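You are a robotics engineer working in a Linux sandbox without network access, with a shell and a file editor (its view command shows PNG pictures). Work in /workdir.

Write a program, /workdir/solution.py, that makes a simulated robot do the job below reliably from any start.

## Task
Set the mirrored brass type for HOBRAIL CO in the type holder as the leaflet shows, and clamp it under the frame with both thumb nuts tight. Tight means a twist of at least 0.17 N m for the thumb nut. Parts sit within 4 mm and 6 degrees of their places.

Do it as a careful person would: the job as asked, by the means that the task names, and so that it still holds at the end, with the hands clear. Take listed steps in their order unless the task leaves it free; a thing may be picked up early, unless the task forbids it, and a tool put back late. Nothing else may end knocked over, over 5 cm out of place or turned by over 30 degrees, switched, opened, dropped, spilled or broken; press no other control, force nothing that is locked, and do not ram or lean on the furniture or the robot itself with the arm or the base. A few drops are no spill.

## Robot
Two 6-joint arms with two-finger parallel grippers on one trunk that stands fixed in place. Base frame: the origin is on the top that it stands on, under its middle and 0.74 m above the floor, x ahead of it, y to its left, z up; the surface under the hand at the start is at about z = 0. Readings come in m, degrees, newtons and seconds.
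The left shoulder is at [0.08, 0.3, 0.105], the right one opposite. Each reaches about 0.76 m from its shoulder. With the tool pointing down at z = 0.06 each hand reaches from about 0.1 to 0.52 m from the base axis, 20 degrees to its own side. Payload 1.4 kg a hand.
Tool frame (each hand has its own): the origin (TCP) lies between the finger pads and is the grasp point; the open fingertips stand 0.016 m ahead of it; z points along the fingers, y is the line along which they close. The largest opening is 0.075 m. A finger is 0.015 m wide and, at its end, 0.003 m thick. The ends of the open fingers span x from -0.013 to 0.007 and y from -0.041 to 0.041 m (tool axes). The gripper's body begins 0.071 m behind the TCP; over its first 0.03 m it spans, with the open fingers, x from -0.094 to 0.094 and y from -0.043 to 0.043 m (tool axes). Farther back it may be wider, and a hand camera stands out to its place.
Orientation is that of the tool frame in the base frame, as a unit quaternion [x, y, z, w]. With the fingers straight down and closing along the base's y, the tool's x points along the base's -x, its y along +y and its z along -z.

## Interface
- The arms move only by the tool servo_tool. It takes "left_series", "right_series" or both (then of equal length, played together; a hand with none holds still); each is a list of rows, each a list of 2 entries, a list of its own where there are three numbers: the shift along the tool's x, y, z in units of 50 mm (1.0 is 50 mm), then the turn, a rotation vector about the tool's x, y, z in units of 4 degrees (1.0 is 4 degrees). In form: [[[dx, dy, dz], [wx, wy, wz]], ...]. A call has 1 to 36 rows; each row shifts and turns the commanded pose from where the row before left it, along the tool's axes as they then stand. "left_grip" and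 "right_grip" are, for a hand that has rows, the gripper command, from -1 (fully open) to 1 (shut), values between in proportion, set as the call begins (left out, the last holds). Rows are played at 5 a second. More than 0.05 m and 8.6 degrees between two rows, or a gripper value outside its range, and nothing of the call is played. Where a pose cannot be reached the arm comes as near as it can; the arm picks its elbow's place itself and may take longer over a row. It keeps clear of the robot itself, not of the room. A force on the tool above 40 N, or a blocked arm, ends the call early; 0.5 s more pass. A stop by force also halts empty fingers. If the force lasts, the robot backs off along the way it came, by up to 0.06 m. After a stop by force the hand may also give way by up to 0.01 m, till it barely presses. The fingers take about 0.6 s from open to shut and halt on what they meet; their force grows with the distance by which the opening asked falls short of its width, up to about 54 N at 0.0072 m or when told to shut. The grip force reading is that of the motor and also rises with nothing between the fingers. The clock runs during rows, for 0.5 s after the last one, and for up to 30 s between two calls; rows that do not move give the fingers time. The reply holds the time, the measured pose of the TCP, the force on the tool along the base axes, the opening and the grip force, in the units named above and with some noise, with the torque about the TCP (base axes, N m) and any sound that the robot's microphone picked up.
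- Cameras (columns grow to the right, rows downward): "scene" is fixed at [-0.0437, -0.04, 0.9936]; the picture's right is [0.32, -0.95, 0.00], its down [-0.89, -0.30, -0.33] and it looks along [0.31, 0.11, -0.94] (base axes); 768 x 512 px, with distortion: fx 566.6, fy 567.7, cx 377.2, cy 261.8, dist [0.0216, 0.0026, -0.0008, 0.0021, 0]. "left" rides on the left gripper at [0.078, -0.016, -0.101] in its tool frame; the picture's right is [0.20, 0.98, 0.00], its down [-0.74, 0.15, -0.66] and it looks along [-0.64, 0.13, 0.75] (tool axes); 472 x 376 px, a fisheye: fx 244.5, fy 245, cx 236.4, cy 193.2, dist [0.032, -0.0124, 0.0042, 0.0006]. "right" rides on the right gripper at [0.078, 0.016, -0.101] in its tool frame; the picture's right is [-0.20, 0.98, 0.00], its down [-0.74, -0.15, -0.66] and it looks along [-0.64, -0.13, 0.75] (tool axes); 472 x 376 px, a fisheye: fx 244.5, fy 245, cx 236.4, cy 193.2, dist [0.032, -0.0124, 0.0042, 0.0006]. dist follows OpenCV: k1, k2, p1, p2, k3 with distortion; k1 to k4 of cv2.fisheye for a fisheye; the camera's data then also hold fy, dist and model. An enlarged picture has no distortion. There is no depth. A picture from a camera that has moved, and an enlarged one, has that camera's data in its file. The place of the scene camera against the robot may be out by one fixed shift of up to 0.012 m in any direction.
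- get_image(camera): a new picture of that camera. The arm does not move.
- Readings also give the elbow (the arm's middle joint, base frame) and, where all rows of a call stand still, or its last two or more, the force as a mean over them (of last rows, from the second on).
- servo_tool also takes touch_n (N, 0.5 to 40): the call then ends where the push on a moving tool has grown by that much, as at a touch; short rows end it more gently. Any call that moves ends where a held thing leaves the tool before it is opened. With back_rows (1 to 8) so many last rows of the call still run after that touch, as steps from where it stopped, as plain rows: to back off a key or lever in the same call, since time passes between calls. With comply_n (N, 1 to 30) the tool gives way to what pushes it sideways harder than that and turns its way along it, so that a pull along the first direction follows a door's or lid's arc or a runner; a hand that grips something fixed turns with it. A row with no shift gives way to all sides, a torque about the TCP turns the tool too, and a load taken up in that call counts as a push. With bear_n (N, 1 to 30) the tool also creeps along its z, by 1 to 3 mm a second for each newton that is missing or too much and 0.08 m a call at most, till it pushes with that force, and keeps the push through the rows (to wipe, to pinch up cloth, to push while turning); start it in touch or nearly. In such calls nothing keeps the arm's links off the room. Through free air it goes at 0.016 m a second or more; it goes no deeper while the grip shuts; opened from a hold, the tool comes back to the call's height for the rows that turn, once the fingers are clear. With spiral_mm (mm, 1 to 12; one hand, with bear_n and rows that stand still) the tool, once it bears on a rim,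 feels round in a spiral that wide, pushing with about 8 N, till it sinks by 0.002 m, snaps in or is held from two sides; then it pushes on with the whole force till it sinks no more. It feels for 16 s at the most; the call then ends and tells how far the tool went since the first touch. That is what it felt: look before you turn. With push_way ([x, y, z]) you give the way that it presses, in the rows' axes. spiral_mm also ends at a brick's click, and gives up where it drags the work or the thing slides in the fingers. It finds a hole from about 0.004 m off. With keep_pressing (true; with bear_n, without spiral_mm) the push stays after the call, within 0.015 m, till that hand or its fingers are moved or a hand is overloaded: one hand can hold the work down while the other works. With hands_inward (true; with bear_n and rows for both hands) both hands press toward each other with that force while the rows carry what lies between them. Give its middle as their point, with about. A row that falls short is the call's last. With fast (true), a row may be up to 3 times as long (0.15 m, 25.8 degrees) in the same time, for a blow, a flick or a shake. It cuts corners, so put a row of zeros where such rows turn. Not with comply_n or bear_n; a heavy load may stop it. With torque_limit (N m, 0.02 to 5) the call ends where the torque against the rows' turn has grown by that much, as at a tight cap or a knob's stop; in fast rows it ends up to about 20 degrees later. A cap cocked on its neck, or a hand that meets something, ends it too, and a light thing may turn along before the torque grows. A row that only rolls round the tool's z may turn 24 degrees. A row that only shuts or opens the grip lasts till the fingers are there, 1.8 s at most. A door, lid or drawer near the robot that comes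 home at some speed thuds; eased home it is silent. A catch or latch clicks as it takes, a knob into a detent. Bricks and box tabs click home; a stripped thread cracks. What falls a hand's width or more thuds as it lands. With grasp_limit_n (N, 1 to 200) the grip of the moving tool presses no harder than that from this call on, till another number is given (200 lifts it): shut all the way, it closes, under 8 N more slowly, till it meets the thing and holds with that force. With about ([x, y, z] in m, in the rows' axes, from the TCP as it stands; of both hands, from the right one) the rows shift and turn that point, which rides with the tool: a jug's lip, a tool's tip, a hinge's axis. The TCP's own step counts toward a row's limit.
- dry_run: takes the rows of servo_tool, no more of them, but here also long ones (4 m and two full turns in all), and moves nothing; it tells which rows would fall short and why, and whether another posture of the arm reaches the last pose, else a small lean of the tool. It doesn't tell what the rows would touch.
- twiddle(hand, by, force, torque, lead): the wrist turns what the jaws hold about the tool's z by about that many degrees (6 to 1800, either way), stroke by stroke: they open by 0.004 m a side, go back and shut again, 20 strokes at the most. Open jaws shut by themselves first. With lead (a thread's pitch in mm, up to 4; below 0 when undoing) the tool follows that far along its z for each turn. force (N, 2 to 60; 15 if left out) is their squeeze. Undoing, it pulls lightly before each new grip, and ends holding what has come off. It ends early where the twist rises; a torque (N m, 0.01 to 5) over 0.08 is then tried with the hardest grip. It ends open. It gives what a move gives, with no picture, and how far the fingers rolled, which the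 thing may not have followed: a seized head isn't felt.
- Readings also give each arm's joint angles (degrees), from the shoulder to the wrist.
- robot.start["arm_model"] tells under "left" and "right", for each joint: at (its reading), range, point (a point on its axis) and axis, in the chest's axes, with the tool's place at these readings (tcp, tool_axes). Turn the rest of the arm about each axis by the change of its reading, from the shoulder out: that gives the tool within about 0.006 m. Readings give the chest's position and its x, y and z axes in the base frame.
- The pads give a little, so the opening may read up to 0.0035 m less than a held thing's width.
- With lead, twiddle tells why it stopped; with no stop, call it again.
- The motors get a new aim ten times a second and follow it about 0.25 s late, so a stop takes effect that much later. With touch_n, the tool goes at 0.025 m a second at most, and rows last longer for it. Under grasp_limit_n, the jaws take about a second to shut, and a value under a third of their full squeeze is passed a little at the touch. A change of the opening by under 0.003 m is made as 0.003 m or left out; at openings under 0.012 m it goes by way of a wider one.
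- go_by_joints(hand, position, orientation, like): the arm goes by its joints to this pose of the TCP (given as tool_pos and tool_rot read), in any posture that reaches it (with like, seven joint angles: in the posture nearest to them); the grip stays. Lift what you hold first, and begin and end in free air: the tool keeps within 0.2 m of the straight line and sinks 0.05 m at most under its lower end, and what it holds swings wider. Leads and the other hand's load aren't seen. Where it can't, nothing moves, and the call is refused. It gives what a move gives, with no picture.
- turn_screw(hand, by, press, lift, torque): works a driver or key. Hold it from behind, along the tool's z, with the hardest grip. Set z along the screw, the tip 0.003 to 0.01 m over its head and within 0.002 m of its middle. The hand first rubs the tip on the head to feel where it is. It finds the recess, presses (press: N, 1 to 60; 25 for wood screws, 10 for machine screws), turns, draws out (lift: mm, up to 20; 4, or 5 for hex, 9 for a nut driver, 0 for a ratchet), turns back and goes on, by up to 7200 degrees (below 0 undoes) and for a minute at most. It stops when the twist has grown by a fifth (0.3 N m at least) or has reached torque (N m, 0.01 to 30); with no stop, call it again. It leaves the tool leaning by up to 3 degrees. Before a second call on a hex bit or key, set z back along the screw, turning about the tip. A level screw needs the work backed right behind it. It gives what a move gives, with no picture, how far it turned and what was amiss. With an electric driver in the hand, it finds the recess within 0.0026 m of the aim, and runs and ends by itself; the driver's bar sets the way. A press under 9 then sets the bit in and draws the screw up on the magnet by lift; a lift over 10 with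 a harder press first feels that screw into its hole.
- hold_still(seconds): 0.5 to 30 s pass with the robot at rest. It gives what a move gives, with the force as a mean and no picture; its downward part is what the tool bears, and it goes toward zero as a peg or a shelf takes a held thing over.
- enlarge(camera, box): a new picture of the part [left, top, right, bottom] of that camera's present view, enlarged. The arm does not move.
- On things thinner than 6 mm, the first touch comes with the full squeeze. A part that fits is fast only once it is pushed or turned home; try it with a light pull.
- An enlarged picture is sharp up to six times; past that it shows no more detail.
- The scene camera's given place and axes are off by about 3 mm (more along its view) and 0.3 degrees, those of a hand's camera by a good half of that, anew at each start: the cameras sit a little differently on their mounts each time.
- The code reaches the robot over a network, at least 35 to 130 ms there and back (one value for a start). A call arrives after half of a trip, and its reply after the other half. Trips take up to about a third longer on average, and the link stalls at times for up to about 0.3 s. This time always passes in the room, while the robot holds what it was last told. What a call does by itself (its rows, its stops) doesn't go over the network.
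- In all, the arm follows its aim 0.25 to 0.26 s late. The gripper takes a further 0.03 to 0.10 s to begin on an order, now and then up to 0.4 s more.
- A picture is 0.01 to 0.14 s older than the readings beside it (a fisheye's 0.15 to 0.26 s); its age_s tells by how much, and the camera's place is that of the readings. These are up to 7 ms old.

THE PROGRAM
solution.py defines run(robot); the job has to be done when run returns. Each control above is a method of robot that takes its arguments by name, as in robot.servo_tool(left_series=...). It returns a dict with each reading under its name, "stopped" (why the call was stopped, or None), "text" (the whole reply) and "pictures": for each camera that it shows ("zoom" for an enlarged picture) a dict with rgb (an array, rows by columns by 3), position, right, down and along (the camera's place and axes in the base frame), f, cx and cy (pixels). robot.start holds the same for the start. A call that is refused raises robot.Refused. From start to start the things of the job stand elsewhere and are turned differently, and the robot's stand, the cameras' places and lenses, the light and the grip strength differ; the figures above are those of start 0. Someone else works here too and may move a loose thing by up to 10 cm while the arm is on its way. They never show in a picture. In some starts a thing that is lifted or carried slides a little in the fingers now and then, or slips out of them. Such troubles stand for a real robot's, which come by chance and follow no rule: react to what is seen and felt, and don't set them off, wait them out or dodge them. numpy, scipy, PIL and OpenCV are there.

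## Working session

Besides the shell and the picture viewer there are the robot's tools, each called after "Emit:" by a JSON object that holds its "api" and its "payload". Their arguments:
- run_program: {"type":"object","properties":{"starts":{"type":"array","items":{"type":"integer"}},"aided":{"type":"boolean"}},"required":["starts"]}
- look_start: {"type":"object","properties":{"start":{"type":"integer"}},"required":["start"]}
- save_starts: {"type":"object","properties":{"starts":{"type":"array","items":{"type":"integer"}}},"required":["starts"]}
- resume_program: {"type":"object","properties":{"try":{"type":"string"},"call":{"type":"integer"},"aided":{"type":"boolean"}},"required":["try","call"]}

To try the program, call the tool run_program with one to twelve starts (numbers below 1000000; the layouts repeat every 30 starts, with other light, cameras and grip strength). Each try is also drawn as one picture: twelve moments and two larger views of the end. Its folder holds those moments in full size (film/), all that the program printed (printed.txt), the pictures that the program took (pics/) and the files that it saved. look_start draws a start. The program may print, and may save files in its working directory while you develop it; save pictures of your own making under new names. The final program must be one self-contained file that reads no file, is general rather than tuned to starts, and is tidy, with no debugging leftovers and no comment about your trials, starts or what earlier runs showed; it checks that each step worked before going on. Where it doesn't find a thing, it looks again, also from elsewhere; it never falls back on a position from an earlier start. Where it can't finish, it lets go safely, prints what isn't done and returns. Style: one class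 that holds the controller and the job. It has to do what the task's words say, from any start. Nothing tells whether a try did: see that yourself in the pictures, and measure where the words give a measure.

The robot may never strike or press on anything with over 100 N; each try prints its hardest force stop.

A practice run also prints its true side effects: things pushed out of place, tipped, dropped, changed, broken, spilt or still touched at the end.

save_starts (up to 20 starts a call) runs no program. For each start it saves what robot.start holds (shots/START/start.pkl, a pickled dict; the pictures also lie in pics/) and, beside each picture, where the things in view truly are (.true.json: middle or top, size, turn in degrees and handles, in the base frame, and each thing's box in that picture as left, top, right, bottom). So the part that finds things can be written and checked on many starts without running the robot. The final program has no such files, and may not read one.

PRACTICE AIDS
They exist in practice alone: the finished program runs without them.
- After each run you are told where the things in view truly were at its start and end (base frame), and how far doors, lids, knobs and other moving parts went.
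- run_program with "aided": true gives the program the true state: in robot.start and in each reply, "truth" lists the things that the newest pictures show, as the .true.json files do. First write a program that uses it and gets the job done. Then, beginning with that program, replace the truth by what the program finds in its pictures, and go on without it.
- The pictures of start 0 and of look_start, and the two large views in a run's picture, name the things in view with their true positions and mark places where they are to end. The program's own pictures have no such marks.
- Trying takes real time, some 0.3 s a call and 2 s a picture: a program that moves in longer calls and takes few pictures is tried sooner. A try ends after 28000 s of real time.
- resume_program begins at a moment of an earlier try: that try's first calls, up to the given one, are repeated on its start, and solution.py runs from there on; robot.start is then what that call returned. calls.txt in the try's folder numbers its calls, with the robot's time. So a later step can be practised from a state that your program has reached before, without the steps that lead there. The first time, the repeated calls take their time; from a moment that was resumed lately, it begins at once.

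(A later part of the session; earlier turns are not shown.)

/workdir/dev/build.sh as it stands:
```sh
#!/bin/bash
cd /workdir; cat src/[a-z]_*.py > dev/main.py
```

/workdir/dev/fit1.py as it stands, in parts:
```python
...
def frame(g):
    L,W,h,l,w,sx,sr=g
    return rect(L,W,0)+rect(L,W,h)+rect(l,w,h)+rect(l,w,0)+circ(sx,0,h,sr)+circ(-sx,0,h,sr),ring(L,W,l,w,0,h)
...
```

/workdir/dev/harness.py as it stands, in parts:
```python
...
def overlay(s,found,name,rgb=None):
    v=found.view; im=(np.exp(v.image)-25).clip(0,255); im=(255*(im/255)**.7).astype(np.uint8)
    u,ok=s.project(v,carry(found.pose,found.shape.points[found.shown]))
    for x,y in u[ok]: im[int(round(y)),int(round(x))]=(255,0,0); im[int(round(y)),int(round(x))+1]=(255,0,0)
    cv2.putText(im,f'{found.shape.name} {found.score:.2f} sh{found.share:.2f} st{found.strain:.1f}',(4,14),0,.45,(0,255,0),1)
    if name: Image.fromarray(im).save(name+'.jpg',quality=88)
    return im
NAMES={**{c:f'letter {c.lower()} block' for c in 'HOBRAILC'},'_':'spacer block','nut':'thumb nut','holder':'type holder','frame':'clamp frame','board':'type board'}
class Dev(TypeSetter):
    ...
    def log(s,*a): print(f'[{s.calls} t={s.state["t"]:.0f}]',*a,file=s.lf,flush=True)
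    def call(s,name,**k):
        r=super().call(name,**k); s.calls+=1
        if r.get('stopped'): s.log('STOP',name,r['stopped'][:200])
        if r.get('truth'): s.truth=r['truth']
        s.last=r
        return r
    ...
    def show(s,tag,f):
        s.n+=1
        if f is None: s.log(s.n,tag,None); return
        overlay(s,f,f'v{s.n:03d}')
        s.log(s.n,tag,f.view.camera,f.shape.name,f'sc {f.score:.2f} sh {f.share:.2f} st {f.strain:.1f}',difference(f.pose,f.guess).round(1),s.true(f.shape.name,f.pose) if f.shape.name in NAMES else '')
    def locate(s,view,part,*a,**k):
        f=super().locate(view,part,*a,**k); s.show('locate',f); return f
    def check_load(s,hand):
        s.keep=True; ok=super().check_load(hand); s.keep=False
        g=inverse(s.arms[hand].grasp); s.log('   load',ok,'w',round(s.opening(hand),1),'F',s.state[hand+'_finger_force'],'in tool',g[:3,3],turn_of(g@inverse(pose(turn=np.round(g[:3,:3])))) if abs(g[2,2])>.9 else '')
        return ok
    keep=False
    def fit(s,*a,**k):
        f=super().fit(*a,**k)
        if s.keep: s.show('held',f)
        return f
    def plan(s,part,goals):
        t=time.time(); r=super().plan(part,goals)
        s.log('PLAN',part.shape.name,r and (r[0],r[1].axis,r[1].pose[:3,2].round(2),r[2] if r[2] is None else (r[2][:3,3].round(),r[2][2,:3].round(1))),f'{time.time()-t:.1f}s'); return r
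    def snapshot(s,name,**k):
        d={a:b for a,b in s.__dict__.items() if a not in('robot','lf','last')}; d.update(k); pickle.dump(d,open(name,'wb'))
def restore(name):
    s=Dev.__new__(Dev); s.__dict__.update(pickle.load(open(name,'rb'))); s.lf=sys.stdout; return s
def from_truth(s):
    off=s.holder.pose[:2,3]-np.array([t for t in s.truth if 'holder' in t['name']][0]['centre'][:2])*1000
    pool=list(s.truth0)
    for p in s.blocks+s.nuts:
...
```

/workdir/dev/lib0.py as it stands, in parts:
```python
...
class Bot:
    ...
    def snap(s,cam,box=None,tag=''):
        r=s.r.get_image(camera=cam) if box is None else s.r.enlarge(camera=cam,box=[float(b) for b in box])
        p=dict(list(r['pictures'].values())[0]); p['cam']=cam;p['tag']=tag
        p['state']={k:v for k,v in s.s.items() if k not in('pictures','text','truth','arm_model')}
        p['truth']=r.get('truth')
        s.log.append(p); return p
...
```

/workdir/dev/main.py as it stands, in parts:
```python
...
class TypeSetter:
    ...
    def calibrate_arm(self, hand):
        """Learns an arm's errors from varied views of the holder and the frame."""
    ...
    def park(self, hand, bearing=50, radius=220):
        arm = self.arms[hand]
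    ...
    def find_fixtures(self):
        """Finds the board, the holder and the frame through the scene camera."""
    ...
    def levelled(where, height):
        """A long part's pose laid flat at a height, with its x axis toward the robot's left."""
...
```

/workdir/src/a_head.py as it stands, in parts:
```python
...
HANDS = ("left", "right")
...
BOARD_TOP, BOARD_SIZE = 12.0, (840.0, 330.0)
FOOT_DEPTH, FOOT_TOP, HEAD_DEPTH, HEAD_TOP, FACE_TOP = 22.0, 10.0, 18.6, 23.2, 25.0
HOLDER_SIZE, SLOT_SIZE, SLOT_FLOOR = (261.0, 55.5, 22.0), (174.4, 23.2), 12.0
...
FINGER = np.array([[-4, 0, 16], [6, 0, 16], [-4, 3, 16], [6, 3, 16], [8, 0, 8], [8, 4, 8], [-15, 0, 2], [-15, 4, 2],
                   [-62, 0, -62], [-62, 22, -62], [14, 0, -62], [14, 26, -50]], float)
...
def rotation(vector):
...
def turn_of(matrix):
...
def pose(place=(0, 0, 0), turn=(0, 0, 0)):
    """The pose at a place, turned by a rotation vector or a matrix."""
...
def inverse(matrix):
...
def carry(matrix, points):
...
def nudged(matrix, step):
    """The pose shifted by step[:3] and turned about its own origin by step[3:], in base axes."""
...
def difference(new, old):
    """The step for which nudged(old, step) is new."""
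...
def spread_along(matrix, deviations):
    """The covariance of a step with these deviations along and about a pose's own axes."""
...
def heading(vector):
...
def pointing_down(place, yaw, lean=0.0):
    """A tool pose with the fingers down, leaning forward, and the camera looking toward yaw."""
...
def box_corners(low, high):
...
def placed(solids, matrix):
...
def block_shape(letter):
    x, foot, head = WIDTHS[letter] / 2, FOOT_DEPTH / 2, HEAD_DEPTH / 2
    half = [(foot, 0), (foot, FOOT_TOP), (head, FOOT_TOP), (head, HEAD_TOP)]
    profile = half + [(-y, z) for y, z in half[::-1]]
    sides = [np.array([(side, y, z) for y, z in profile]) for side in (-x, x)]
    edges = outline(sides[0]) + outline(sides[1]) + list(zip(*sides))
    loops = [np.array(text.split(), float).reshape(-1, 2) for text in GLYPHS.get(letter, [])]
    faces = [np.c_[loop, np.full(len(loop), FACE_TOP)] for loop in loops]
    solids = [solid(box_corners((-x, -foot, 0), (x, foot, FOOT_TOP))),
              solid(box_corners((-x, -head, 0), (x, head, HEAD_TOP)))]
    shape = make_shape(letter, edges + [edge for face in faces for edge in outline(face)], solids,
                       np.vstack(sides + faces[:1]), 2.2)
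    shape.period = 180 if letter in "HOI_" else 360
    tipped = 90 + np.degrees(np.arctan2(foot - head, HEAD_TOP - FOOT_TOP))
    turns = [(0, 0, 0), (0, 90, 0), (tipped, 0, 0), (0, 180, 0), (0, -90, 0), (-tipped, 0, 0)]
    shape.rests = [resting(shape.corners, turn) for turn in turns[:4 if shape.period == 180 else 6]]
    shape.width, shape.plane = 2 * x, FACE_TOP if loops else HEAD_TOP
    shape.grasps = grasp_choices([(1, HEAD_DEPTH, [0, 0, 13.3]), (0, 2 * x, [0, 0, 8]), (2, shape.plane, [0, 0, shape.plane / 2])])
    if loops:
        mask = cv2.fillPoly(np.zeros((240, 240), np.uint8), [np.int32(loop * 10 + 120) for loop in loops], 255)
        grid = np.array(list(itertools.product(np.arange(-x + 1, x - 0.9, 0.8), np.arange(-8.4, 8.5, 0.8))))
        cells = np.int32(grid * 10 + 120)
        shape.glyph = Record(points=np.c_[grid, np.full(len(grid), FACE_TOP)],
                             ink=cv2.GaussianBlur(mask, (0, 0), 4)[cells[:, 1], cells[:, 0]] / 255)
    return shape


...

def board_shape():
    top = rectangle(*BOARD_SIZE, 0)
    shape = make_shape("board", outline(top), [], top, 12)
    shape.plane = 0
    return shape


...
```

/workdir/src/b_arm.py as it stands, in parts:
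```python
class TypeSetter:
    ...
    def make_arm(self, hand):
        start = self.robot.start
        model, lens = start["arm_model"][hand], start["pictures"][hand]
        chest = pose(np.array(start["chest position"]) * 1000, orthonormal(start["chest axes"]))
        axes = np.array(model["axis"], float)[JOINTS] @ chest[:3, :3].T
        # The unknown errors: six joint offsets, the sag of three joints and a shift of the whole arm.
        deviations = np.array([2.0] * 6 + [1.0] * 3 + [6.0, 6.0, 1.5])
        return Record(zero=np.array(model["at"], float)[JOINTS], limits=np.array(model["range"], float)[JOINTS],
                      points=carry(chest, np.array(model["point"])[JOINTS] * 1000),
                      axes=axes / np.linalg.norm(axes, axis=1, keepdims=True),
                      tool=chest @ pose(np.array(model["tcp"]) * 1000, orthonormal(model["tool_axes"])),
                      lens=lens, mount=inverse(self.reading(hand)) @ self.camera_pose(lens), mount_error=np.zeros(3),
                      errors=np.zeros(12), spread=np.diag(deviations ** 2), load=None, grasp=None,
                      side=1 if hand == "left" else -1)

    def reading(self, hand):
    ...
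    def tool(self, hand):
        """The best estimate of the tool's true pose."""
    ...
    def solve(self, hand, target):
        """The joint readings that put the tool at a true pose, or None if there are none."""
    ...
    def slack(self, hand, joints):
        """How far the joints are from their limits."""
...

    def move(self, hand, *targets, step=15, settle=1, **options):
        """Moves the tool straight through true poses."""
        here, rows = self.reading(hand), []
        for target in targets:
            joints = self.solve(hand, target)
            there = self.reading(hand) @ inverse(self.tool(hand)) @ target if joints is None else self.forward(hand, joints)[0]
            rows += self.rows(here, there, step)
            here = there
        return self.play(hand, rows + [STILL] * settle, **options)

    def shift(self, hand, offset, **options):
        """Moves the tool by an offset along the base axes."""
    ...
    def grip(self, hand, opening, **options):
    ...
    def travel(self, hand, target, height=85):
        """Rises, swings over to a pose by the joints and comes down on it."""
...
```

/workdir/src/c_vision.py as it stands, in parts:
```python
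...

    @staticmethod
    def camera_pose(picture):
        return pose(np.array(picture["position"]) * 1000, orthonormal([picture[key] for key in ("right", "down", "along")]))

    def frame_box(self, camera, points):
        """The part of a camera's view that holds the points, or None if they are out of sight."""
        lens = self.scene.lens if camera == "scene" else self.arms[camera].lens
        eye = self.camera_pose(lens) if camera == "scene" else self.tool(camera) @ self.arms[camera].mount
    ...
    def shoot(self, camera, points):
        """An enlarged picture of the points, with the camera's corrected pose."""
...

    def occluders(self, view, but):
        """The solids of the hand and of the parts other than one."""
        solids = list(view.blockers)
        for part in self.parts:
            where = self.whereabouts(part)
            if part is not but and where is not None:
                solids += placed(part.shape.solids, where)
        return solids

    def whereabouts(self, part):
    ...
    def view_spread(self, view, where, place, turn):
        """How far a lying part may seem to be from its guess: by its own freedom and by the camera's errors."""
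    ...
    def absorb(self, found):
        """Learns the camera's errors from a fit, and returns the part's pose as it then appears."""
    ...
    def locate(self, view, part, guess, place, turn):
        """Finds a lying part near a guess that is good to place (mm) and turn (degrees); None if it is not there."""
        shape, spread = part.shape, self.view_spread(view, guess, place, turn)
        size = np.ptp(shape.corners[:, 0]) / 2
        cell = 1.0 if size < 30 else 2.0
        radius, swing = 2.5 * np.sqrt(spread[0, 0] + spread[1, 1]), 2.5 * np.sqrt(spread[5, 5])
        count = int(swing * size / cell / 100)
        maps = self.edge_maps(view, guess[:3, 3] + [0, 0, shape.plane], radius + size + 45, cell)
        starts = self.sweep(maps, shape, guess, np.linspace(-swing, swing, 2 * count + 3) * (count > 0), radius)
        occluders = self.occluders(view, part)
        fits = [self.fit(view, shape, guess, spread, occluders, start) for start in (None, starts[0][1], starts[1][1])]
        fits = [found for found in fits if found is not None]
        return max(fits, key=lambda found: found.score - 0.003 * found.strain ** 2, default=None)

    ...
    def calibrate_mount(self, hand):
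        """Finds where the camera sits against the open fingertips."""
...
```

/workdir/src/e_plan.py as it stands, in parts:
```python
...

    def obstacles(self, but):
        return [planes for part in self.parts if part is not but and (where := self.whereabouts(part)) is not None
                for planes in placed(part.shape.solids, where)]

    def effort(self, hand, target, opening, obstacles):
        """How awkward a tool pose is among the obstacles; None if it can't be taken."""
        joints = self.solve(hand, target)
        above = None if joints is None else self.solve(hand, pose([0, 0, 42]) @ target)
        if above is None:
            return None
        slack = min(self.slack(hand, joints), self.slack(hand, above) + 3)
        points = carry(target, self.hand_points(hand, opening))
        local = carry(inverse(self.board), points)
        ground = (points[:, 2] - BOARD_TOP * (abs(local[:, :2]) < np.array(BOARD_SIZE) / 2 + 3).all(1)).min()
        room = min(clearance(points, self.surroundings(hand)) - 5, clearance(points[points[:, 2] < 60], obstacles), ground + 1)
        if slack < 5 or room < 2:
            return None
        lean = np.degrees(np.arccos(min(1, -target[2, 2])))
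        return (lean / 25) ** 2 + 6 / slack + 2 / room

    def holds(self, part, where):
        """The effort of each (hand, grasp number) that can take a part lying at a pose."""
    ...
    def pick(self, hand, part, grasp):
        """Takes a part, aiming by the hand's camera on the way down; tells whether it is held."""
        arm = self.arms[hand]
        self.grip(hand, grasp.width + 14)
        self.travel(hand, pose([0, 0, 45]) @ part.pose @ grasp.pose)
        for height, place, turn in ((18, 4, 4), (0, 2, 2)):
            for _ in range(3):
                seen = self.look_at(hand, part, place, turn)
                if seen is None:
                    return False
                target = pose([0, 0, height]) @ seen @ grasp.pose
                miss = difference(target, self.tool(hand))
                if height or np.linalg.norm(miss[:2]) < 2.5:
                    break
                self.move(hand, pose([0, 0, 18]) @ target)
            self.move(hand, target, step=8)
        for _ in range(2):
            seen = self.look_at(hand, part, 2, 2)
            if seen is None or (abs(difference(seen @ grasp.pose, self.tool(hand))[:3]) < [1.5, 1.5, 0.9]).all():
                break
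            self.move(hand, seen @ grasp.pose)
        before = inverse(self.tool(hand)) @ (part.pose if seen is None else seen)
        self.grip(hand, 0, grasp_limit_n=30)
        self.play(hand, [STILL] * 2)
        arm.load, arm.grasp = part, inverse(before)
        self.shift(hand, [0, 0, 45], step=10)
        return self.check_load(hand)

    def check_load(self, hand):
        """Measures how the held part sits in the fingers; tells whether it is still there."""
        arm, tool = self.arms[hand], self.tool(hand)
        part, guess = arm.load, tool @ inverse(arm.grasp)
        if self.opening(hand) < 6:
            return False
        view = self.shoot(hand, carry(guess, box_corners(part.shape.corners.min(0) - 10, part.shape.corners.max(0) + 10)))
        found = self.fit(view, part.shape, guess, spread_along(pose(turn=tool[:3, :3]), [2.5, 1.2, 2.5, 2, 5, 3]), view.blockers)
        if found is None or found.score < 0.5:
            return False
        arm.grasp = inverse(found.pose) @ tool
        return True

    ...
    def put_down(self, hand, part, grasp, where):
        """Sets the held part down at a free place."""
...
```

```bash
cd /workdir; grep 'locate.*holder' runs/010_start1/dbg.txt | sed -n '32,36p' | cut -c1-170;  python3 dev/sheet.py dev/a.png 3 1 $(ls runs/010_start1/v0{31,48,61,62,63,82}.jpg)
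```

```text
[144 t=226] 63 locate left holder sc 0.86 sh 0.49 st 2.4 [ 0.4 -1.4  1.7 -0.   0.8  0.2] err [ -4.33 -12.41] yaw 0.1 tz 0.03 tilt 0
[146 t=227] 64 locate left holder sc 0.86 sh 0.50 st 2.0 [ 0.1 -0.1  1.2 -0.   0.7  0.1] err [ -4.47 -12.48] yaw 0.2 tz 0.03 tilt 0
[148 t=229] 65 locate left holder sc 0.85 sh 0.50 st 2.1 [-0.2  0.5  0.8 -0.2  0.8 -0.1] err [ -4.81 -12.05] yaw 0.1 tz 0.03 tilt 0
[150 t=230] 66 locate left holder sc 0.87 sh 0.50 st 2.0 [-0.2 -0.2  0.6 -0.1  0.8  0. ] err [ -5.01 -12.45] yaw 0.1 tz 0.03 tilt 0
[152 t=232] 67 locate left holder sc 0.87 sh 0.49 st 2.0 [-0.1  0.6  0.6 -0.2  0.8 -0.1] err [ -5.13 -11.94] yaw 0.0 tz 0.03 tilt 0
```

View /workdir/dev/a.png

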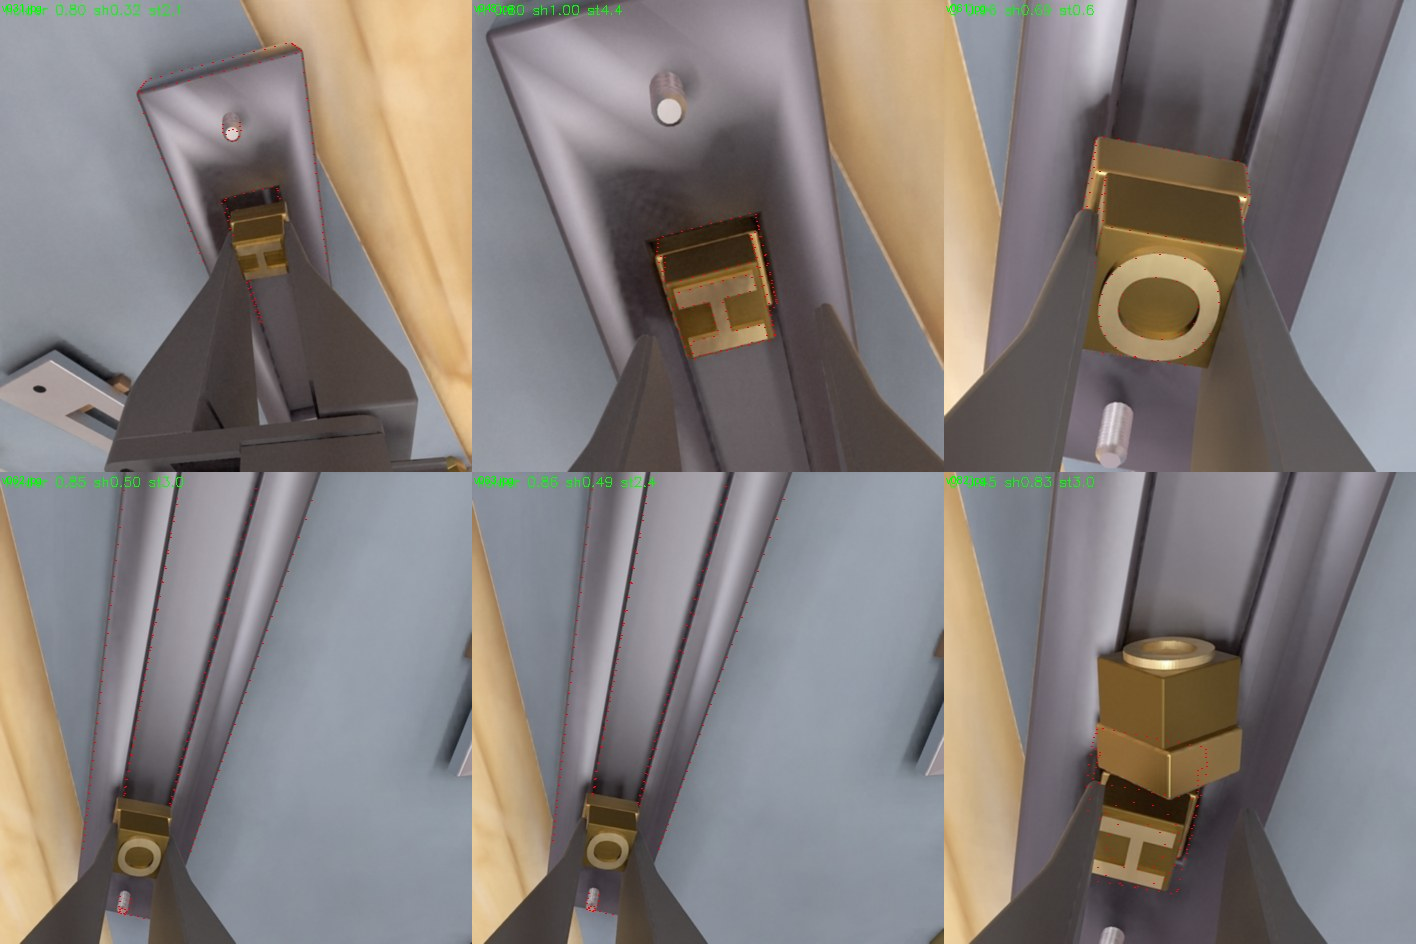

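```bash
cd /workdir/src; python3 - <<'E'
s=open('a_head.py').read()
s=s.replace('''    if loops:
        mask''','''    rim = np.vstack([np.linspace(FINGER[a], FINGER[b], 40) for a, b in ((0, 6), (6, 8), (1, 4), (4, 10))])
    for grasp in shape.grasps:
        # To be set, a block must stand proud of the fingers on the side that meets its neighbour.
        pads = carry(grasp.pose, rim)
        excess = max(0, pads[pads[:, 2] < HEAD_TOP + 0.5, 0].max(initial=0) - x + 0.5)
        grasp.final = grasp.axis == 1 and grasp.pose[2, 2] < -0.85 and excess < x + 2.5
        grasp.pose[0, 3] -= excess * grasp.final
    if loops:
        mask''')
s=s.replace('''def board_shape''','''def joined(shape, others):
    """A shape with other (shape, pose) pairs fixed to it."""
    members = [(shape, np.eye(4))] + others
    return Record(**{**vars(shape),
                     "points": np.vstack([carry(where, member.points) for member, where in members]),
                     "runs": np.vstack([member.runs @ where[:3, :3].T for member, where in members]),
                     "normals": np.vstack([member.normals @ where[:3, :3].T for member, where in members]),
                     "solids": [planes for member, where in members for planes in placed(member.solids, where)]})


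def board_shape''')
open('a_head.py','w').write(s)
s=open('b_arm.py').read()
s=s.replace('''    def move(self, hand, *targets, step=15, settle=1, **options):
        """Moves the tool straight through true poses."""
        here, rows = self.reading(hand), []
''','''    def move(self, hand, *targets, step=15, settle=1, onward=False, **options):
        """Moves the tool straight through true poses, from where it is or onward from its last aim."""
        arm = self.arms[hand]
        here, rows = arm.aim if onward else self.reading(hand), []
''').replace('''            here = there
''','''            here = arm.aim = there
''').replace("load=None, grasp=None,","load=None, grasp=None, aim=None,")
open('b_arm.py','w').write(s)
s=open('e_plan.py').read()
s=s.replace('''        before = inverse(self.tool(hand)) @ (part.pose if seen is None else seen)
''','''        before = inverse(part.pose if seen is None else seen) @ self.tool(hand)
''').replace('''arm.load, arm.grasp = part, inverse(before)''','''arm.load, arm.grasp = part, self.squared(before, grasp)''')
s=s.replace('''    def check_load''','''    @staticmethod
    def squared(actual, grasp):
        """The grasp once the closing pads have centred the part and turned it flat against them."""
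        error = difference(inverse(actual), inverse(grasp.pose))
        return inverse(nudged(inverse(grasp.pose), error * [1, 0, 1, 0, 1, 0]))

    def check_load''')
s=s.replace("[2.5, 1.2, 2.5, 2, 5, 3]","[1.5, 0.35, 1.5, 0.5, 4, 0.5]")
open('e_plan.py','w').write(s)
s=open('c_vision.py').read()
s=s.replace('''    def occluders(self, view, but):
        """The solids of the hand and of the parts other than one."""
        solids = list(view.blockers)
        for part in self.parts:
            where = self.whereabouts(part)
            if part is not but and where is not None:
                solids += placed(part.shape.solids, where)
        return solids
''','''    def obstacles(self, *but):
        """The solids of all parts but the given ones."""
        return [planes for part in self.parts if all(part is not other for other in but)
                and (where := self.whereabouts(part)) is not None for planes in placed(part.shape.solids, where)]
''').replace("occluders = self.occluders(view, part)","occluders = view.blockers + self.obstacles(part)")
open('c_vision.py','w').write(s)
s=open('e_plan.py').read()
a=s.index("    def obstacles");b=s.index("    def effort")
open('e_plan.py','w').write(s[:a]+s[b:])
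E
cat > f_job.py <<'E'
    # ---- Setting the type ----

    def see_holder(self, hand, around, reach=75):
        """The pose of the holder with what is set in it, as this hand's camera sees it; None if it can't be seen."""
        members = [part for part in self.parts if part.seat is not None]
        shape = joined(self.holder.shape, [(part.shape, part.seat) for part in members])
        middle = carry(inverse(self.holder.pose), around)[0]
        low, high = max(middle - reach, -135), min(middle + reach, 135)
        view = self.shoot(hand, carry(self.holder.pose, box_corners((low, -34, 0), (high, 34, 38))))
        if view is None:
            return None
        spread = self.view_spread(view, self.holder.pose, 1, 0.3)
        found = self.fit(view, shape, self.holder.pose, spread, view.blockers + self.obstacles(self.holder, *members))
        if found is None or found.score < 0.55 or found.strain > 7:
            return None
        seen = self.absorb(found)
        self.holder.pose = self.levelled(seen, BOARD_TOP)
        return seen

    def held_in(self, hand, frame):
        """The pose of the held part in another pose's frame."""
        return inverse(frame) @ self.tool(hand) @ inverse(self.arms[hand].grasp)

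    def insert(self, hand, block, edge):
        """Sets the held block into the slot against the edge at which the line now ends."""
        arm, half = self.arms[hand], block.shape.width / 2
        room = SLOT_SIZE[0] / 2 - edge - 2 * half
        home, gap, rim = edge + half, min(7, max(3, room - 4)), HOLDER_SIZE[2]
        ahead = np.sign(-self.holder.pose[:3, 0] @ (self.holder.pose @ pose(turn=[0, 0, 180]) @ arm.grasp)[:3, 0])

        def at(holder, x, y, z, roll=0.0, pitch=0.0):
            return holder @ pose([x, y, z], rotation([roll, pitch, 0]) @ rotation([0, 0, 180])) @ arm.grasp

        def ease(side):
            joints = self.solve(hand, at(self.holder.pose, home, 0, 45, 8 * side))
            return -1 if joints is None else self.slack(hand, joints)

        side = max((1, -1), key=ease)
        roll, offset = 8 * side, 2.5 * side
        self.travel(hand, at(self.holder.pose, home + gap + min(0, 45 * ahead), offset, 55, roll), 100)
        if not self.check_load(hand):
            return False
        for height in (42, 28, 27):
            holder = self.see_holder(hand, self.tool(hand)[:3, 3] + self.tool(hand)[:3, 0] * 40)
            if holder is None:
                return False
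            self.note(hand, holder, height)
            self.move(hand, at(holder, home + gap, offset, height, roll), step=8)
        holder = self.see_holder(hand, self.tool(hand)[:3, 3] + self.tool(hand)[:3, 0] * 40)
        self.note(hand, holder, 'hover')
        pitch = 2
        way = [(home + gap, offset, rim - 2, roll), (home + min(gap, room - 3), -6 * side, rim - 4, roll),
               (home + min(gap, room - 3), -4 * side, SLOT_FLOOR + 3.5, 0), (home + min(gap, room - 3), 0, SLOT_FLOOR + 3.5, 0, pitch),
               (home - 7, 0, SLOT_FLOOR + 3.5, 0, pitch), (home - 5, 0, SLOT_FLOOR - 2, 0, pitch)]
        for k, point in enumerate(way):
            self.move(hand, at(holder, *point), step=2.5, onward=k > 0)
            seen = self.see_holder(hand, self.tool(hand)[:3, 3] + self.tool(hand)[:3, 0] * 40)
            self.note(hand, seen, np.round(point, 1))
        self.check_load(hand)
        now = self.held_in(hand, seen)
        if now[2, 3] > SLOT_FLOOR + 4:
            return False
        block.seat = pose([now[0, 3], 0, SLOT_FLOOR], [0, 0, 180])
        self.grip(hand, HEAD_DEPTH + 9)
        arm.load = None
        self.move(hand, at(holder, home, 0, SLOT_FLOOR + 30), at(holder, home + min(0, 30 * ahead) - 20 * (ahead > 0) * 0, 0, SLOT_FLOOR + 50), step=10, onward=True)
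        return self.measure_line(hand)

    def measure_line(self, hand):
        """Measures where the set blocks stand."""
        blocks = [block for block in self.blocks if block.seat is not None]
        holder = self.see_holder(hand, carry(self.holder.pose, blocks[-1].seat[:3, 3]))
        for block in blocks[-3:]:
            guess = holder @ block.seat
            view = self.shoot(hand, carry(guess, box_corners((-25, -25, 0), (25, 25, 25))))
            found = view and self.fit(view, block.shape, guess, spread_along(guess, [2, 0.6, 0.4, 0.4, 0.4, 1.5]), view.blockers + self.obstacles(block))
            if found:
                where = inverse(holder) @ found.pose
                self.log('   SEAT', block.shape.name, where[:3, 3], round(found.score, 2), self.true_rel(block.shape.name, found.pose))
                block.seat = pose([*where[:2, 3], SLOT_FLOOR], [0, 0, heading(where[:3, 0])])
        return True

E
python3 - <<'E'
s=open('/workdir/dev/harness.py').read()
s=s.replace("    keep=False\n","""    keep=False
    def true_rel(s,name,where):
        H=[t for t in s.truth or [] if 'holder' in t['name']]; c=[t for t in s.truth or [] if t['name']==NAMES[name]]
        if not H or not c: return ''
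        t=min(c,key=lambda t:np.linalg.norm(np.array(t['centre'][:2])*1000-where[:2,3]))
        Hp=pose([*np.array(H[0]['centre'][:2])*1000,12],[0,0,H[0]['yaw']%180]); p=carry(inverse(Hp),np.array(t['centre'])*1000)
        return f"TRUE {p-[0,0,t['size'][2]*0+{'_':11.6,'nut':7.5,'frame':4}.get(name,12.5)]} tilt {t.get('tilt')}"
    def note(s,h,H,tag):
        if H is None: s.log('  ',tag,'no holder'); return
        B=s.held_in(h,H); t=turn_of(B@pose(turn=[0,0,180*(B[0,0]<0)]))
        s.log('  ',tag,'at',B[:3,3].round(1),t.round(1),'F',s.state[h+'_force'],s.true_rel(s.arms[h].load.shape.name,H@B))
    def see_holder(s,*a,**k):
        s.keep=True; r=super().see_holder(*a,**k); s.keep=False; return r
""").replace("s.show('held',f)","s.show('fit',f)")
s=s.replace("        overlay(s,f,f'v{s.n:03d}')\n","""        overlay(s,f,f'v{s.n:03d}')
        v=f.view; pickle.dump(dict(png=cv2.imencode('.jpg',(np.exp(v.image)-24.5).clip(0,255).astype(np.uint8),[1,97])[1],view={k:x for k,x in vars(v).items() if k not in('image','device')},fit={k:x for k,x in vars(f).items() if k!='view'},truth=s.truth,tag=tag,state={k:x for k,x in s.state.items() if k not in('truth','text','pictures','arm_model')}),open(f'v{s.n:03d}.pkl','wb'))
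""")
open('/workdir/dev/harness.py','w').write(s)
E
../dev/build.sh; cd ..; cat > solution.py <<'E'
import sys; sys.path.insert(0,'/workdir/dev')
from harness import *
def run(robot):
    s=Dev(robot)
    for h in HANDS: s.park(h)
    s.find_fixtures(); from_truth(s)
    for h in HANDS:
        s.travel(h,pointing_down([280,250*s.arms[h].side,120],0),110)
        s.calibrate_mount(h); s.log('mount',s.arms[h].mount_error); s.grip(h,30); s.calibrate_arm(h); s.park(h)
    edge=-87.2; last=None
    for k,part in enumerate(s.blocks):
        w=part.shape.width
        seat=pose([edge+w/2+4,0,12],[0,0,180])
        for att in range(5):
            goals={key:e for key,e in s.holds(part,s.holder.pose@pose([0,0,8])@seat).items() if part.shape.grasps[key[1]].final}
            h,g,stop=s.plan(part,goals)
            if last and last!=h: s.park(last)
            last=h
            if not s.pick(h,part,g):
                s.log('pick failed'); s.arms[h].load=None; s.shift(h,[0,0,40]); s.park(h); s.call('get_image',camera='scene')
                c=[t for t in s.truth if t['name']==NAMES[part.shape.name]]; t=min(c,key=lambda t:np.linalg.norm(np.array(t['centre'][:2])*1000-part.pose[:2,3])+1e3*(t['centre'][2]>.03))
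                off=s.holder.pose[:2,3]-np.array([t for t in s.truth if 'holder' in t['name']][0]['centre'][:2])*1000
                s.log(t); part.pose=pose([*(np.array(t['centre'][:2])*1000+off),12],[0,0,t['yaw']]); continue
            if stop is None: break
            s.put_down(h,part,g,stop)
        if not s.insert(h,part,edge): s.log('insert failed'); return
        edge=part.seat[0,3]+w/2
        s.log('EDGE',edge,'ideal',-87.2+sum(b.shape.width for b in s.blocks[:k+1]))
E
```

```text
(no output)
```

Emit:
{"api": "run_program", "payload": {"starts": [1,12], "aided": true}}

```text
start 1: the program ran to its end; ended at 216 s after 140 calls; force stops 0; side effects: type is still touched; picture: runs/011_start1/film.png
truly, at the start (base frame, m): type holder middle [0.238, 0.018, 0.03], turned -108.0 degrees; letter h block middle [0.195, -0.214, 0.024], turned -19.0 degrees; letter o block middle [0.319, 0.417, 0.024], turned -143.0 degrees; letter b block middle [0.428, -0.162, 0.024], turned -102.0 degrees; letter r block middle [0.406, 0.411, 0.024], turned -139.0 degrees; letter a block middle [0.2, 0.303, 0.024], turned -160.0 degrees; letter i block middle [0.493, 0.01, 0.024], turned -126.0 degrees; letter l block middle [0.448, 0.112, 0.024], turned -32.0 degrees; spacer block middle [0.185, 0.338, 0.024], turned -98.0 degrees; letter c block middle [0.34, -0.208, 0.024], turned 144.0 degrees; letter o block middle [0.491, 0.097, 0.024], turned 173.0 degrees; clamp frame middle [0.38, 0.09, 0.024], turned -90.0 degrees; thumb nut middle [0.439, 0.197, 0.02], turned 96.0 degrees; thumb nut middle [0.412, -0.079, 0.02], turned 61.0 degrees; type board middle [0.345, 0.09, 0.01], turned -90.0 degrees; blue t-shirt middle [0.282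, -0.519, 0.032], its own corners (two of the hem, then the upper outer ends) [[0.361, -0.515, 0.001], [0.289, -0.523, 0.001], [0.233, -0.421, 0.001], [0.337, -0.596, 0.001]], the middle of its top edge [0.198, -0.497, 0.005], 20% lying open
truly, at the end (base frame, m): type holder middle [0.238, 0.018, 0.03], turned -108.0 degrees; letter h block middle [0.214, -0.055, 0.036], turned -108.0 degrees; letter o block middle [0.221, -0.035, 0.04], turned -108.0 degrees; letter b block middle [0.428, -0.162, 0.024], turned -102.0 degrees; letter r block middle [0.406, 0.411, 0.024], turned -139.0 degrees; letter a block middle [0.2, 0.303, 0.024], turned -160.0 degrees; letter i block middle [0.493, 0.01, 0.024], turned -125.0 degrees; letter l block middle [0.448, 0.112, 0.024], turned -32.0 degrees; spacer block middle [0.185, 0.338, 0.024], turned -98.0 degrees; letter c block middle [0.34, -0.208, 0.024], turned 144.0 degrees; letter o block middle [0.491, 0.097, 0.024], turned 173.0 degrees; clamp frame middle [0.38, 0.09, 0.024], turned -90.0 degrees; thumb nut middle [0.439, 0.197, 0.02], turned 96.0 degrees; thumb nut middle [0.412, -0.079, 0.02], turned 61.0 degrees; blue t-shirt middle [0.282, -0.519, 0.032], its own corners (two of the hem, then the upper outer ends) [[0.361, -0.515, 0.001], [0.289, -0.523, 0.001], [0.233, -0.421, 0.001], [0.337, -0.596, 0.001]], the middle of its top edge [0.198, -0.497, 0.005], 20% lying open; type board middle [0.345, 0.09, 0.01], turned -90.0 degrees

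start 12: the program crashed; ended at 14 s after 9 calls; force stops 0; side effects: none; picture: runs/011_start12/film.png
truly, at the start (base frame, m): type holder middle [0.275, 0.09, 0.03], turned -90.0 degrees; letter h block middle [0.194, -0.162, 0.024], turned -19.0 degrees; letter o block middle [0.273, 0.469, 0.024], turned 47.0 degrees; letter b block middle [0.477, -0.189, 0.024], turned -15.0 degrees; letter r block middle [0.431, 0.335, 0.024], turned 157.0 degrees; letter a block middle [0.255, 0.328, 0.024], turned -170.0 degrees; letter i block middle [0.492, 0.068, 0.024], turned 92.0 degrees; letter l block middle [0.438, -0.022, 0.024], turned 166.0 degrees; spacer block middle [0.182, 0.337, 0.024], turned -57.0 degrees; letter c block middle [0.196, -0.217, 0.024], turned -101.0 degrees; letter o block middle [0.477, 0.124, 0.024], turned 23.0 degrees; clamp frame middle [0.38, 0.09, 0.024], turned -90.0 degrees; thumb nut middle [0.464, 0.294, 0.02], turned -176.0 degrees; thumb nut middle [0.423, -0.071, 0.02], turned 84.0 degrees; type board middle [0.345, 0.09, 0.01], turned -90.0 degrees; blue t-shirt middle [0.282, -0.519, 0.032], its own corners (two of the hem, then the upper outer ends) [[0.361, -0.515, 0.001], [0.289, -0.523, 0.001], [0.233, -0.421, 0.001], [0.337, -0.596, 0.001]], the middle of its top edge [0.198, -0.497, 0.005], 20% lying open
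truly, at the end (base frame, m): type holder middle [0.275, 0.09, 0.03], turned -90.0 degrees; letter o block middle [0.273, 0.469, 0.024], turned 47.0 degrees; letter b block middle [0.477, -0.189, 0.024], turned -15.0 degrees; letter r block middle [0.431, 0.335, 0.024], turned 157.0 degrees; letter a block middle [0.255, 0.328, 0.024], turned -170.0 degrees; letter i block middle [0.492, 0.068, 0.024], turned 92.0 degrees; letter l block middle [0.438, -0.022, 0.024], turned 166.0 degrees; spacer block middle [0.182, 0.337, 0.024], turned -57.0 degrees; letter o block middle [0.477, 0.124, 0.024], turned 23.0 degrees; clamp frame middle [0.38, 0.09, 0.024], turned -90.0 degrees; thumb nut middle [0.464, 0.294, 0.02], turned -176.0 degrees; blue t-shirt middle [0.282, -0.519, 0.032], its own corners (two of the hem, then the upper outer ends) [[0.361, -0.515, 0.001], [0.289, -0.523, 0.001], [0.233, -0.421, 0.001], [0.337, -0.596, 0.001]], the middle of its top edge [0.198, -0.497, 0.005], 20% lying open; type board middle [0.345, 0.09, 0.01], turned -90.0 degrees; type leaflet middle [0.615, 0.09, 0.133], turned -90.0 degrees
Traceback (most recent call last):
  File "solution.py", line 9, in run
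    s.calibrate_mount(h); s.log('mount',s.arms[h].mount_error); s.grip(h,30); s.calibrate_arm(h); s.park(h)
                                                                              ~~~~~~~~~~~~~~~^^^
  File "/workdir/dev/main.py", line 733, in calibrate_arm
    for end in (-80, 0, 80) for target in self.vantages(hand, carry(part.pose, [end, 0, 0]), (110, 130), 15)]
                                                              ~~~~~^^^^^^^^^^^^^^^^^^^^^^^^
  File "/workdir/dev/main.py", line 78, in carry
    return np.asarray(points, float) @ matrix[:3, :3].T + matrix[:3, 3]
                                       ~~~~~~^^^^^^^^
TypeError: 'NoneType' object is not subscriptable
```

```bash
cd /workdir; cat runs/011_start12/dbg.txt | cut -c1-150; cat runs/011_start1/dbg.txt | grep -v 'locate.*\(holder\|frame\|H sc\|O sc\)' | cut -c1-170; python3 dev/sheet.py dev/a.png 2 0.9 runs/011_start12/pics/00[12]_zoom.png
```

```text
[5 t=7] 1 locate scene holder sc 0.61 sh 1.00 st 1.6 [ 3.2  3.7 -7.1  0.  -0.1  0.1] err [13.88 16.53] yaw -0.1 tz 0.03 tilt 0
[6 t=7] 2 locate scene frame sc 0.18 sh 1.00 st 1.4 [ 3.6  2.2  1.2  0.  -0.  -0.2] err [-213.25 -126.21] yaw -2.6 tz 0.024 tilt 0
[8 t=12] mount [ 2.71  0.55 -0.66]
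[8 t=12] mount [ 3.76 -0.07 -0.23]
[30 t=64] mount [2.02 2.46 0.49]
[47 t=98] PLAN H ('right', 1, array([ 0.,  0., -1.]), None) 0.2s
[59 t=117] 26 fit right H sc 0.92 sh 0.69 st 6.3 [-1.7 -1.7 -0.3  0.2 -0.3 -0.6] err [-3.54 -9.75] yaw 0.2 tz 0.065 tilt 1
[59 t=117]    load True w 18.0 F 29.6 in tool [ 0.53  2.14 28.99] [0.29 0.12 0.59]
[61 t=122] 27 fit right H sc 0.96 sh 0.69 st 5.9 [ 1.6 -1.3  0.6  0.3  0.6  0.5] err [-2.9  -9.38] yaw 0.5 tz 0.083 tilt 8
[61 t=122]    load True w 18.0 F 29.9 in tool [ 1.28  0.18 28.62] [-0.39 -0.1   0.13]
[62 t=122] 28 fit right holder sc 0.75 sh 0.38 st 1.0 [-0.7  0.5 -1.2  0.1 -0.1  0.1] err [-5.14 -8.21] yaw 0.3 tz 0.03 tilt 0
[62 t=122]    42 at [-70.9  -5.1  60.2] [-7.3 -0.4  0.2] F [-0.2, -0.3, -1.2] TRUE [-70.54  -2.94  58.5 ] tilt 8
[64 t=123] 29 fit right holder sc 0.77 sh 0.37 st 1.3 [-0.3 -0.2 -0.3  0.  -0.6 -0.1] err [-5.36 -8.56] yaw 0.2 tz 0.03 tilt 0
[64 t=123]    28 at [-69.7  -4.   42.4] [-7.1 -0.2  0.3] F [0.6, 0.4, -1.1] TRUE [-69.9   -1.68  41.5 ] tilt 8
[66 t=125] 30 fit right holder sc 0.76 sh 0.35 st 1.5 [ 0.3 -1.1 -0.7 -0.6  0.2  0. ] err [-5.01 -9.71] yaw 0.2 tz 0.03 tilt 0
[66 t=125]    27 at [-71.3  -1.4  27.2] [-8.7 -0.6 -0. ] F [0.0, 1.1, -0.3] TRUE [-71.78   0.86  26.5 ] tilt 9
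[68 t=126] 31 fit right holder sc 0.73 sh 0.34 st 1.7 [ 1.1  0.3 -0.7  0.6  0.3 -0. ] err [-3.89 -9.13] yaw 0.2 tz 0.03 tilt 0
[68 t=126]    hover at [-71.9  -0.7  27.1] [-8.8  1.   0. ] F [-1.0, -0.2, -1.5] TRUE [-71.78   0.86  24.5 ] tilt 9
[70 t=127] 32 fit right holder sc 0.74 sh 0.35 st 2.0 [-0.  -0.7  0.3 -0.1  0.8 -0.5] err [-4.04 -9.94] yaw -0.3 tz 0.03 tilt 0
[70 t=127]    [-71.2  -2.5  20.   -8. ] at [-69.3  -3.5  20.8] [-8.4 -0.8  0.3] F [-0.1, 0.6, 1.9] TRUE [-69.9   -1.68  20.5 ] tilt 8
[72 t=129] 33 fit right holder sc 0.77 sh 0.34 st 1.5 [-1.7  0.8 -0.6 -0.4  0.2  0.4] err [-5.76 -9.05] yaw 0.2 tz 0.03 tilt 0
[72 t=129]    [-71.2   6.   18.   -8. ] at [-69.9   0.   20.5] [-8.2 -0.9  0. ] F [1.0, 0.4, 0.6] TRUE [-71.14   2.12  19.5 ] tilt 8
[74 t=131] 34 fit right holder sc 0.78 sh 0.34 st 1.8 [ 1.2 -0.9 -0.9 -0.7  0.1 -0.5] err [-4.46 -9.94] yaw -0.3 tz 0.03 tilt 0
[74 t=131]    [-71.2   4.   15.5   0. ] at [-70.6   0.7  14.9] [ 0.  -1.2  0.2] F [0.1, 0.1, -0.3] TRUE [-71.78   0.86  14.5 ] tilt 1
[76 t=132] 35 fit right holder sc 0.76 sh 0.33 st 1.5 [-0.2 -0.1 -0.7  0.4  0.5  0.1] err [-4.68 -9.96] yaw -0.2 tz 0.03 tilt 0
[76 t=132]    [-71.2   0.   15.5   0.    2. ] at [-70.6  -0.3  15.5] [-0.2  1.8  0.1] F [-0.2, -1.2, -1.7] TRUE [-70.52   0.22  13.5 ] tilt 2
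[78 t=134] 36 fit right holder sc 0.77 sh 0.31 st 1.8 [ 0.4 -0.9 -0.7 -0.8  0.1 -0.2] err [ -4.31 -10.89] yaw -0.4 tz 0.03 tilt 0
[78 t=134]    [-85.2   0.   15.5   0.    2. ] at [-76.9   0.2  13.4] [0.6 0.1 0.3] F [0.5, 2.6, 0.3] TRUE [-77.79  -0.04  12.5 ] tilt 2
[80 t=136] 37 fit right holder sc 0.79 sh 0.31 st 1.6 [ 0.7  0.4 -1.  -0.7 -0.  -0. ] err [ -3.59 -10.32] yaw -0.4 tz 0.03 tilt 0
[80 t=136]    [-83.2   0.   10.    0.    2. ] at [-77.    0.3  12.8] [0.7 0.2 0.3] F [-0.8, 1.1, 2.8] TRUE [-77.79  -0.04  12.5 ] tilt 2
[81 t=136] 38 fit right H sc 0.81 sh 0.69 st 0.8 [-0.3 -0.6  0.7 -0.6  0.  -0. ] err [-4.45 -9.73] yaw -0.1 tz 0.037 tilt 2
[81 t=136]    load True w 18.0 F 29.5 in tool [ 1.93  0.29 27.91] [-0.21  0.52  0.17]
[84 t=139] 39 fit right holder sc 0.83 sh 0.61 st 1.4 [ 0.   0.3 -0.4 -0.5 -0.2  0.3] err [-3.6  -9.98] yaw -0.1 tz 0.03 tilt 0
[85 t=139]    SEAT H [-77.56   0.12  12.13] 0.96 TRUE [-77.79  -0.04  11.5 ] tilt 0
[85 t=139] EDGE -68.51365969974108 ideal -69.1
[85 t=139] PLAN O ('left', 1, array([ 0.,  0., -1.]), (array([302., 396.,  12.]), array([0., 0., 1.]))) 9.9s
[100 t=168] 44 fit left O sc 0.98 sh 0.76 st 0.8 [ 0.3 -0.1 -0.2  0.3 -0.2  0.1] err [-5.59 -7.84] yaw 0.6 tz 0.067 tilt 0
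[100 t=168]    load True w 21.2 F 27.5 in tool [-0.13 -0.27 27.08] [-0.09 -0.76 -0.11]
[102 t=172] 45 fit left O sc 0.96 sh 0.82 st 1.8 [-0.4 -0.6  0.2  0.  -0.1 -0. ] err [-5.34 -7.93] yaw 0.2 tz 0.069 tilt 2
[102 t=172]    load True w 21.2 F 26.9 in tool [ 0.16  0.37 26.89] [-0.01 -0.74 -0.07]
[107 t=178] PLAN O ('left', 1, array([ 0.,  0., -1.]), None) 0.2s
[118 t=195] 50 fit left O sc 0.97 sh 0.65 st 1.7 [ 0.3  0.4  0.2 -0.4  0.2  0.2] err [-4.65 -8.27] yaw -0.4 tz 0.064 tilt 0
[118 t=195]    load True w 18.1 F 29.5 in tool [-1.56  0.49 28.45] [ 0.39 -0.22 -0.23]
[120 t=201] 51 fit left O sc 0.98 sh 0.63 st 0.7 [-0.  -0.3  0.3 -0.1 -0.2 -0. ] err [ 0.42 -9.41] yaw -0.1 tz 0.075 tilt 9
[120 t=201]    load True w 18.1 F 29.7 in tool [-1.84  0.6  28.16] [ 0.15 -0.24 -0.21]
[121 t=201] 52 fit left holder sc 0.76 sh 0.56 st 3.6 [ 1.8  0.2  4.  -0.3  0.6  0.2] err [-1.79 -9.81] yaw 0.1 tz 0.03 tilt 0
[121 t=201]    42 at [-97.1  -1.6  51.5] [-8.8 -0.6 -0.3] F [0.0, 0.2, -0.5] TRUE [-97.72  -0.21  50.5 ] tilt 9
[123 t=203] 53 fit left holder sc 0.77 sh 0.35 st 2.6 [ 1.1 -1.   3.4 -0.2 -0.   0.1] err [ -1.58 -10.99] yaw 0.2 tz 0.03 tilt 0
[123 t=203]    28 at [-48.6  -0.6  39.3] [-7.7 -0.4 -0.1] F [0.0, -0.7, -0.5] TRUE [-49.95   1.64  37.5 ] tilt 8
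[125 t=205] 54 fit left holder sc 0.74 sh 0.35 st 2.2 [ 0.1  1.7  2.1 -0.3  0.4 -0.1] err [-1.75 -9.05] yaw 0.2 tz 0.03 tilt 0
[125 t=205]    27 at [-53.5  -3.6  31.6] [-8.5 -0.1  0.1] F [0.5, -0.9, -0.6] TRUE [-53.14  -1.49  29.5 ] tilt 9
[127 t=206] 55 fit left holder sc 0.65 sh 0.37 st 3.4 [0.7 2.5 3.3 0.  0.8 0.1] err [-1.13 -6.96] yaw 0.3 tz 0.03 tilt 0
[127 t=206]    hover at [-53.1  -1.1  22. ] [-8.2  0.  -0. ] F [0.6, -1.1, 0.2] TRUE [-49.64   0.69  21.5 ] tilt 8
[129 t=207] 56 fit left holder sc 0.71 sh 0.38 st 2.9 [ 1.3  3.6  2.6 -0.1  0.5 -0.1] err [ 0.02 -3.83] yaw 0.2 tz 0.03 tilt 0
[129 t=207]    [-51.3  -2.5  20.   -8. ] at [-56.3  -2.6  21.9] [-7.7  0.1  0.1] F [0.4, -0.7, -0.7] TRUE [-49.03  -1.21  20.5 ] tilt 8
[131 t=209] 57 fit left holder sc 0.80 sh 0.37 st 2.7 [ 0.7  5.   2.1  0.  -0.  -0.1] err [0.53 0.62] yaw 0.2 tz 0.03 tilt 0
[131 t=209]    [-51.3   6.   18.   -8. ] at [-60.1   0.2  20.2] [-7.4  0.8  0.1] F [2.1, -0.9, -0.6] TRUE [-46.79   1.62  17.5 ] tilt 8
[133 t=210] 58 fit left holder sc 0.78 sh 0.34 st 1.4 [ 0.6  2.   1.3  0.  -0.3  0.1] err [1.07 1.96] yaw 0.3 tz 0.03 tilt 0
[133 t=210]    [-51.3   4.   15.5   0. ] at [-62.    0.5  20.7] [ 0.2  0.7 -0.2] F [-0.5, 1.1, 0.4] TRUE [-48.38   0.05  18.5 ] tilt 1
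[135 t=212] 59 fit left holder sc 0.79 sh 0.34 st 2.0 [ 0.8  0.2  1.6 -0.5 -0.2 -0.2] err [1.88 1.92] yaw 0.1 tz 0.03 tilt 0
[135 t=212]    [-51.3   0.   15.5   0.    2. ] at [-62.3  -0.5  17.3] [1.  1.6 0.1] F [1.0, -1.2, -0.2] TRUE [-47.12  -0.59  15.5 ] tilt 0
[137 t=214] 60 fit left holder sc 0.79 sh 0.36 st 1.8 [-1.4 -0.5  1.2 -0.5 -0.  -0.2] err [0.39 1.38] yaw -0.1 tz 0.03 tilt 0
[137 t=214]    [-65.3   0.   15.5   0.    2. ] at [-70.1  -0.3  19.2] [1.4 1.3 0.3] F [-1.1, 0.8, -0.5] TRUE [-54.4   -0.85  18.5 ] tilt 1
[139 t=215] 61 fit left holder sc 0.77 sh 0.35 st 1.0 [ 0.3 -0.6  0.6 -0.1 -0.3  0.3] err [0.74 0.87] yaw 0.2 tz 0.03 tilt 0
[139 t=215]    [-63.3   0.   10.    0.    2. ] at [-69.9   0.   17.3] [ 1.5  1.9 -0. ] F [-0.3, -0.6, -0.8] TRUE [-55.66  -0.21  15.5 ] tilt 1
[140 t=215] 62 fit left O sc 0.96 sh 0.62 st 0.5 [ 0.1  0.2 -0.   0.3 -0.3  0.2] err [ -3.73 -12.42] yaw 0.3 tz 0.04 tilt 1
[140 t=215]    load True w 18.1 F 29.8 in tool [-1.61  0.63 28.19] [-0.03  0.1  -0.36]
[140 t=215] insert failedTraceback (most recent call last):
  File "/workdir/dev/sheet.py", line 13, in <module>
    sheet(sys.argv[4:],sys.argv[1],int(sys.argv[2]),float(sys.argv[3]))
    ~~~~~^^^^^^^^^^^^^^^^^^^^^^^^^^^^^^^^^^^^^^^^^^^^^^^^^^^^^^^^^^^^^^
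  File "/workdir/dev/sheet.py", line 4, in sheet
    ims=[Image.open(f).convert('RGB') for f in files]
         ~~~~~~~~~~^^^
    fp = builtins.open(filename, "rb")
FileNotFoundError: [Errno 2] No such file or directory: 'runs/011_start12/pics/00[12]_zoom.png'
```

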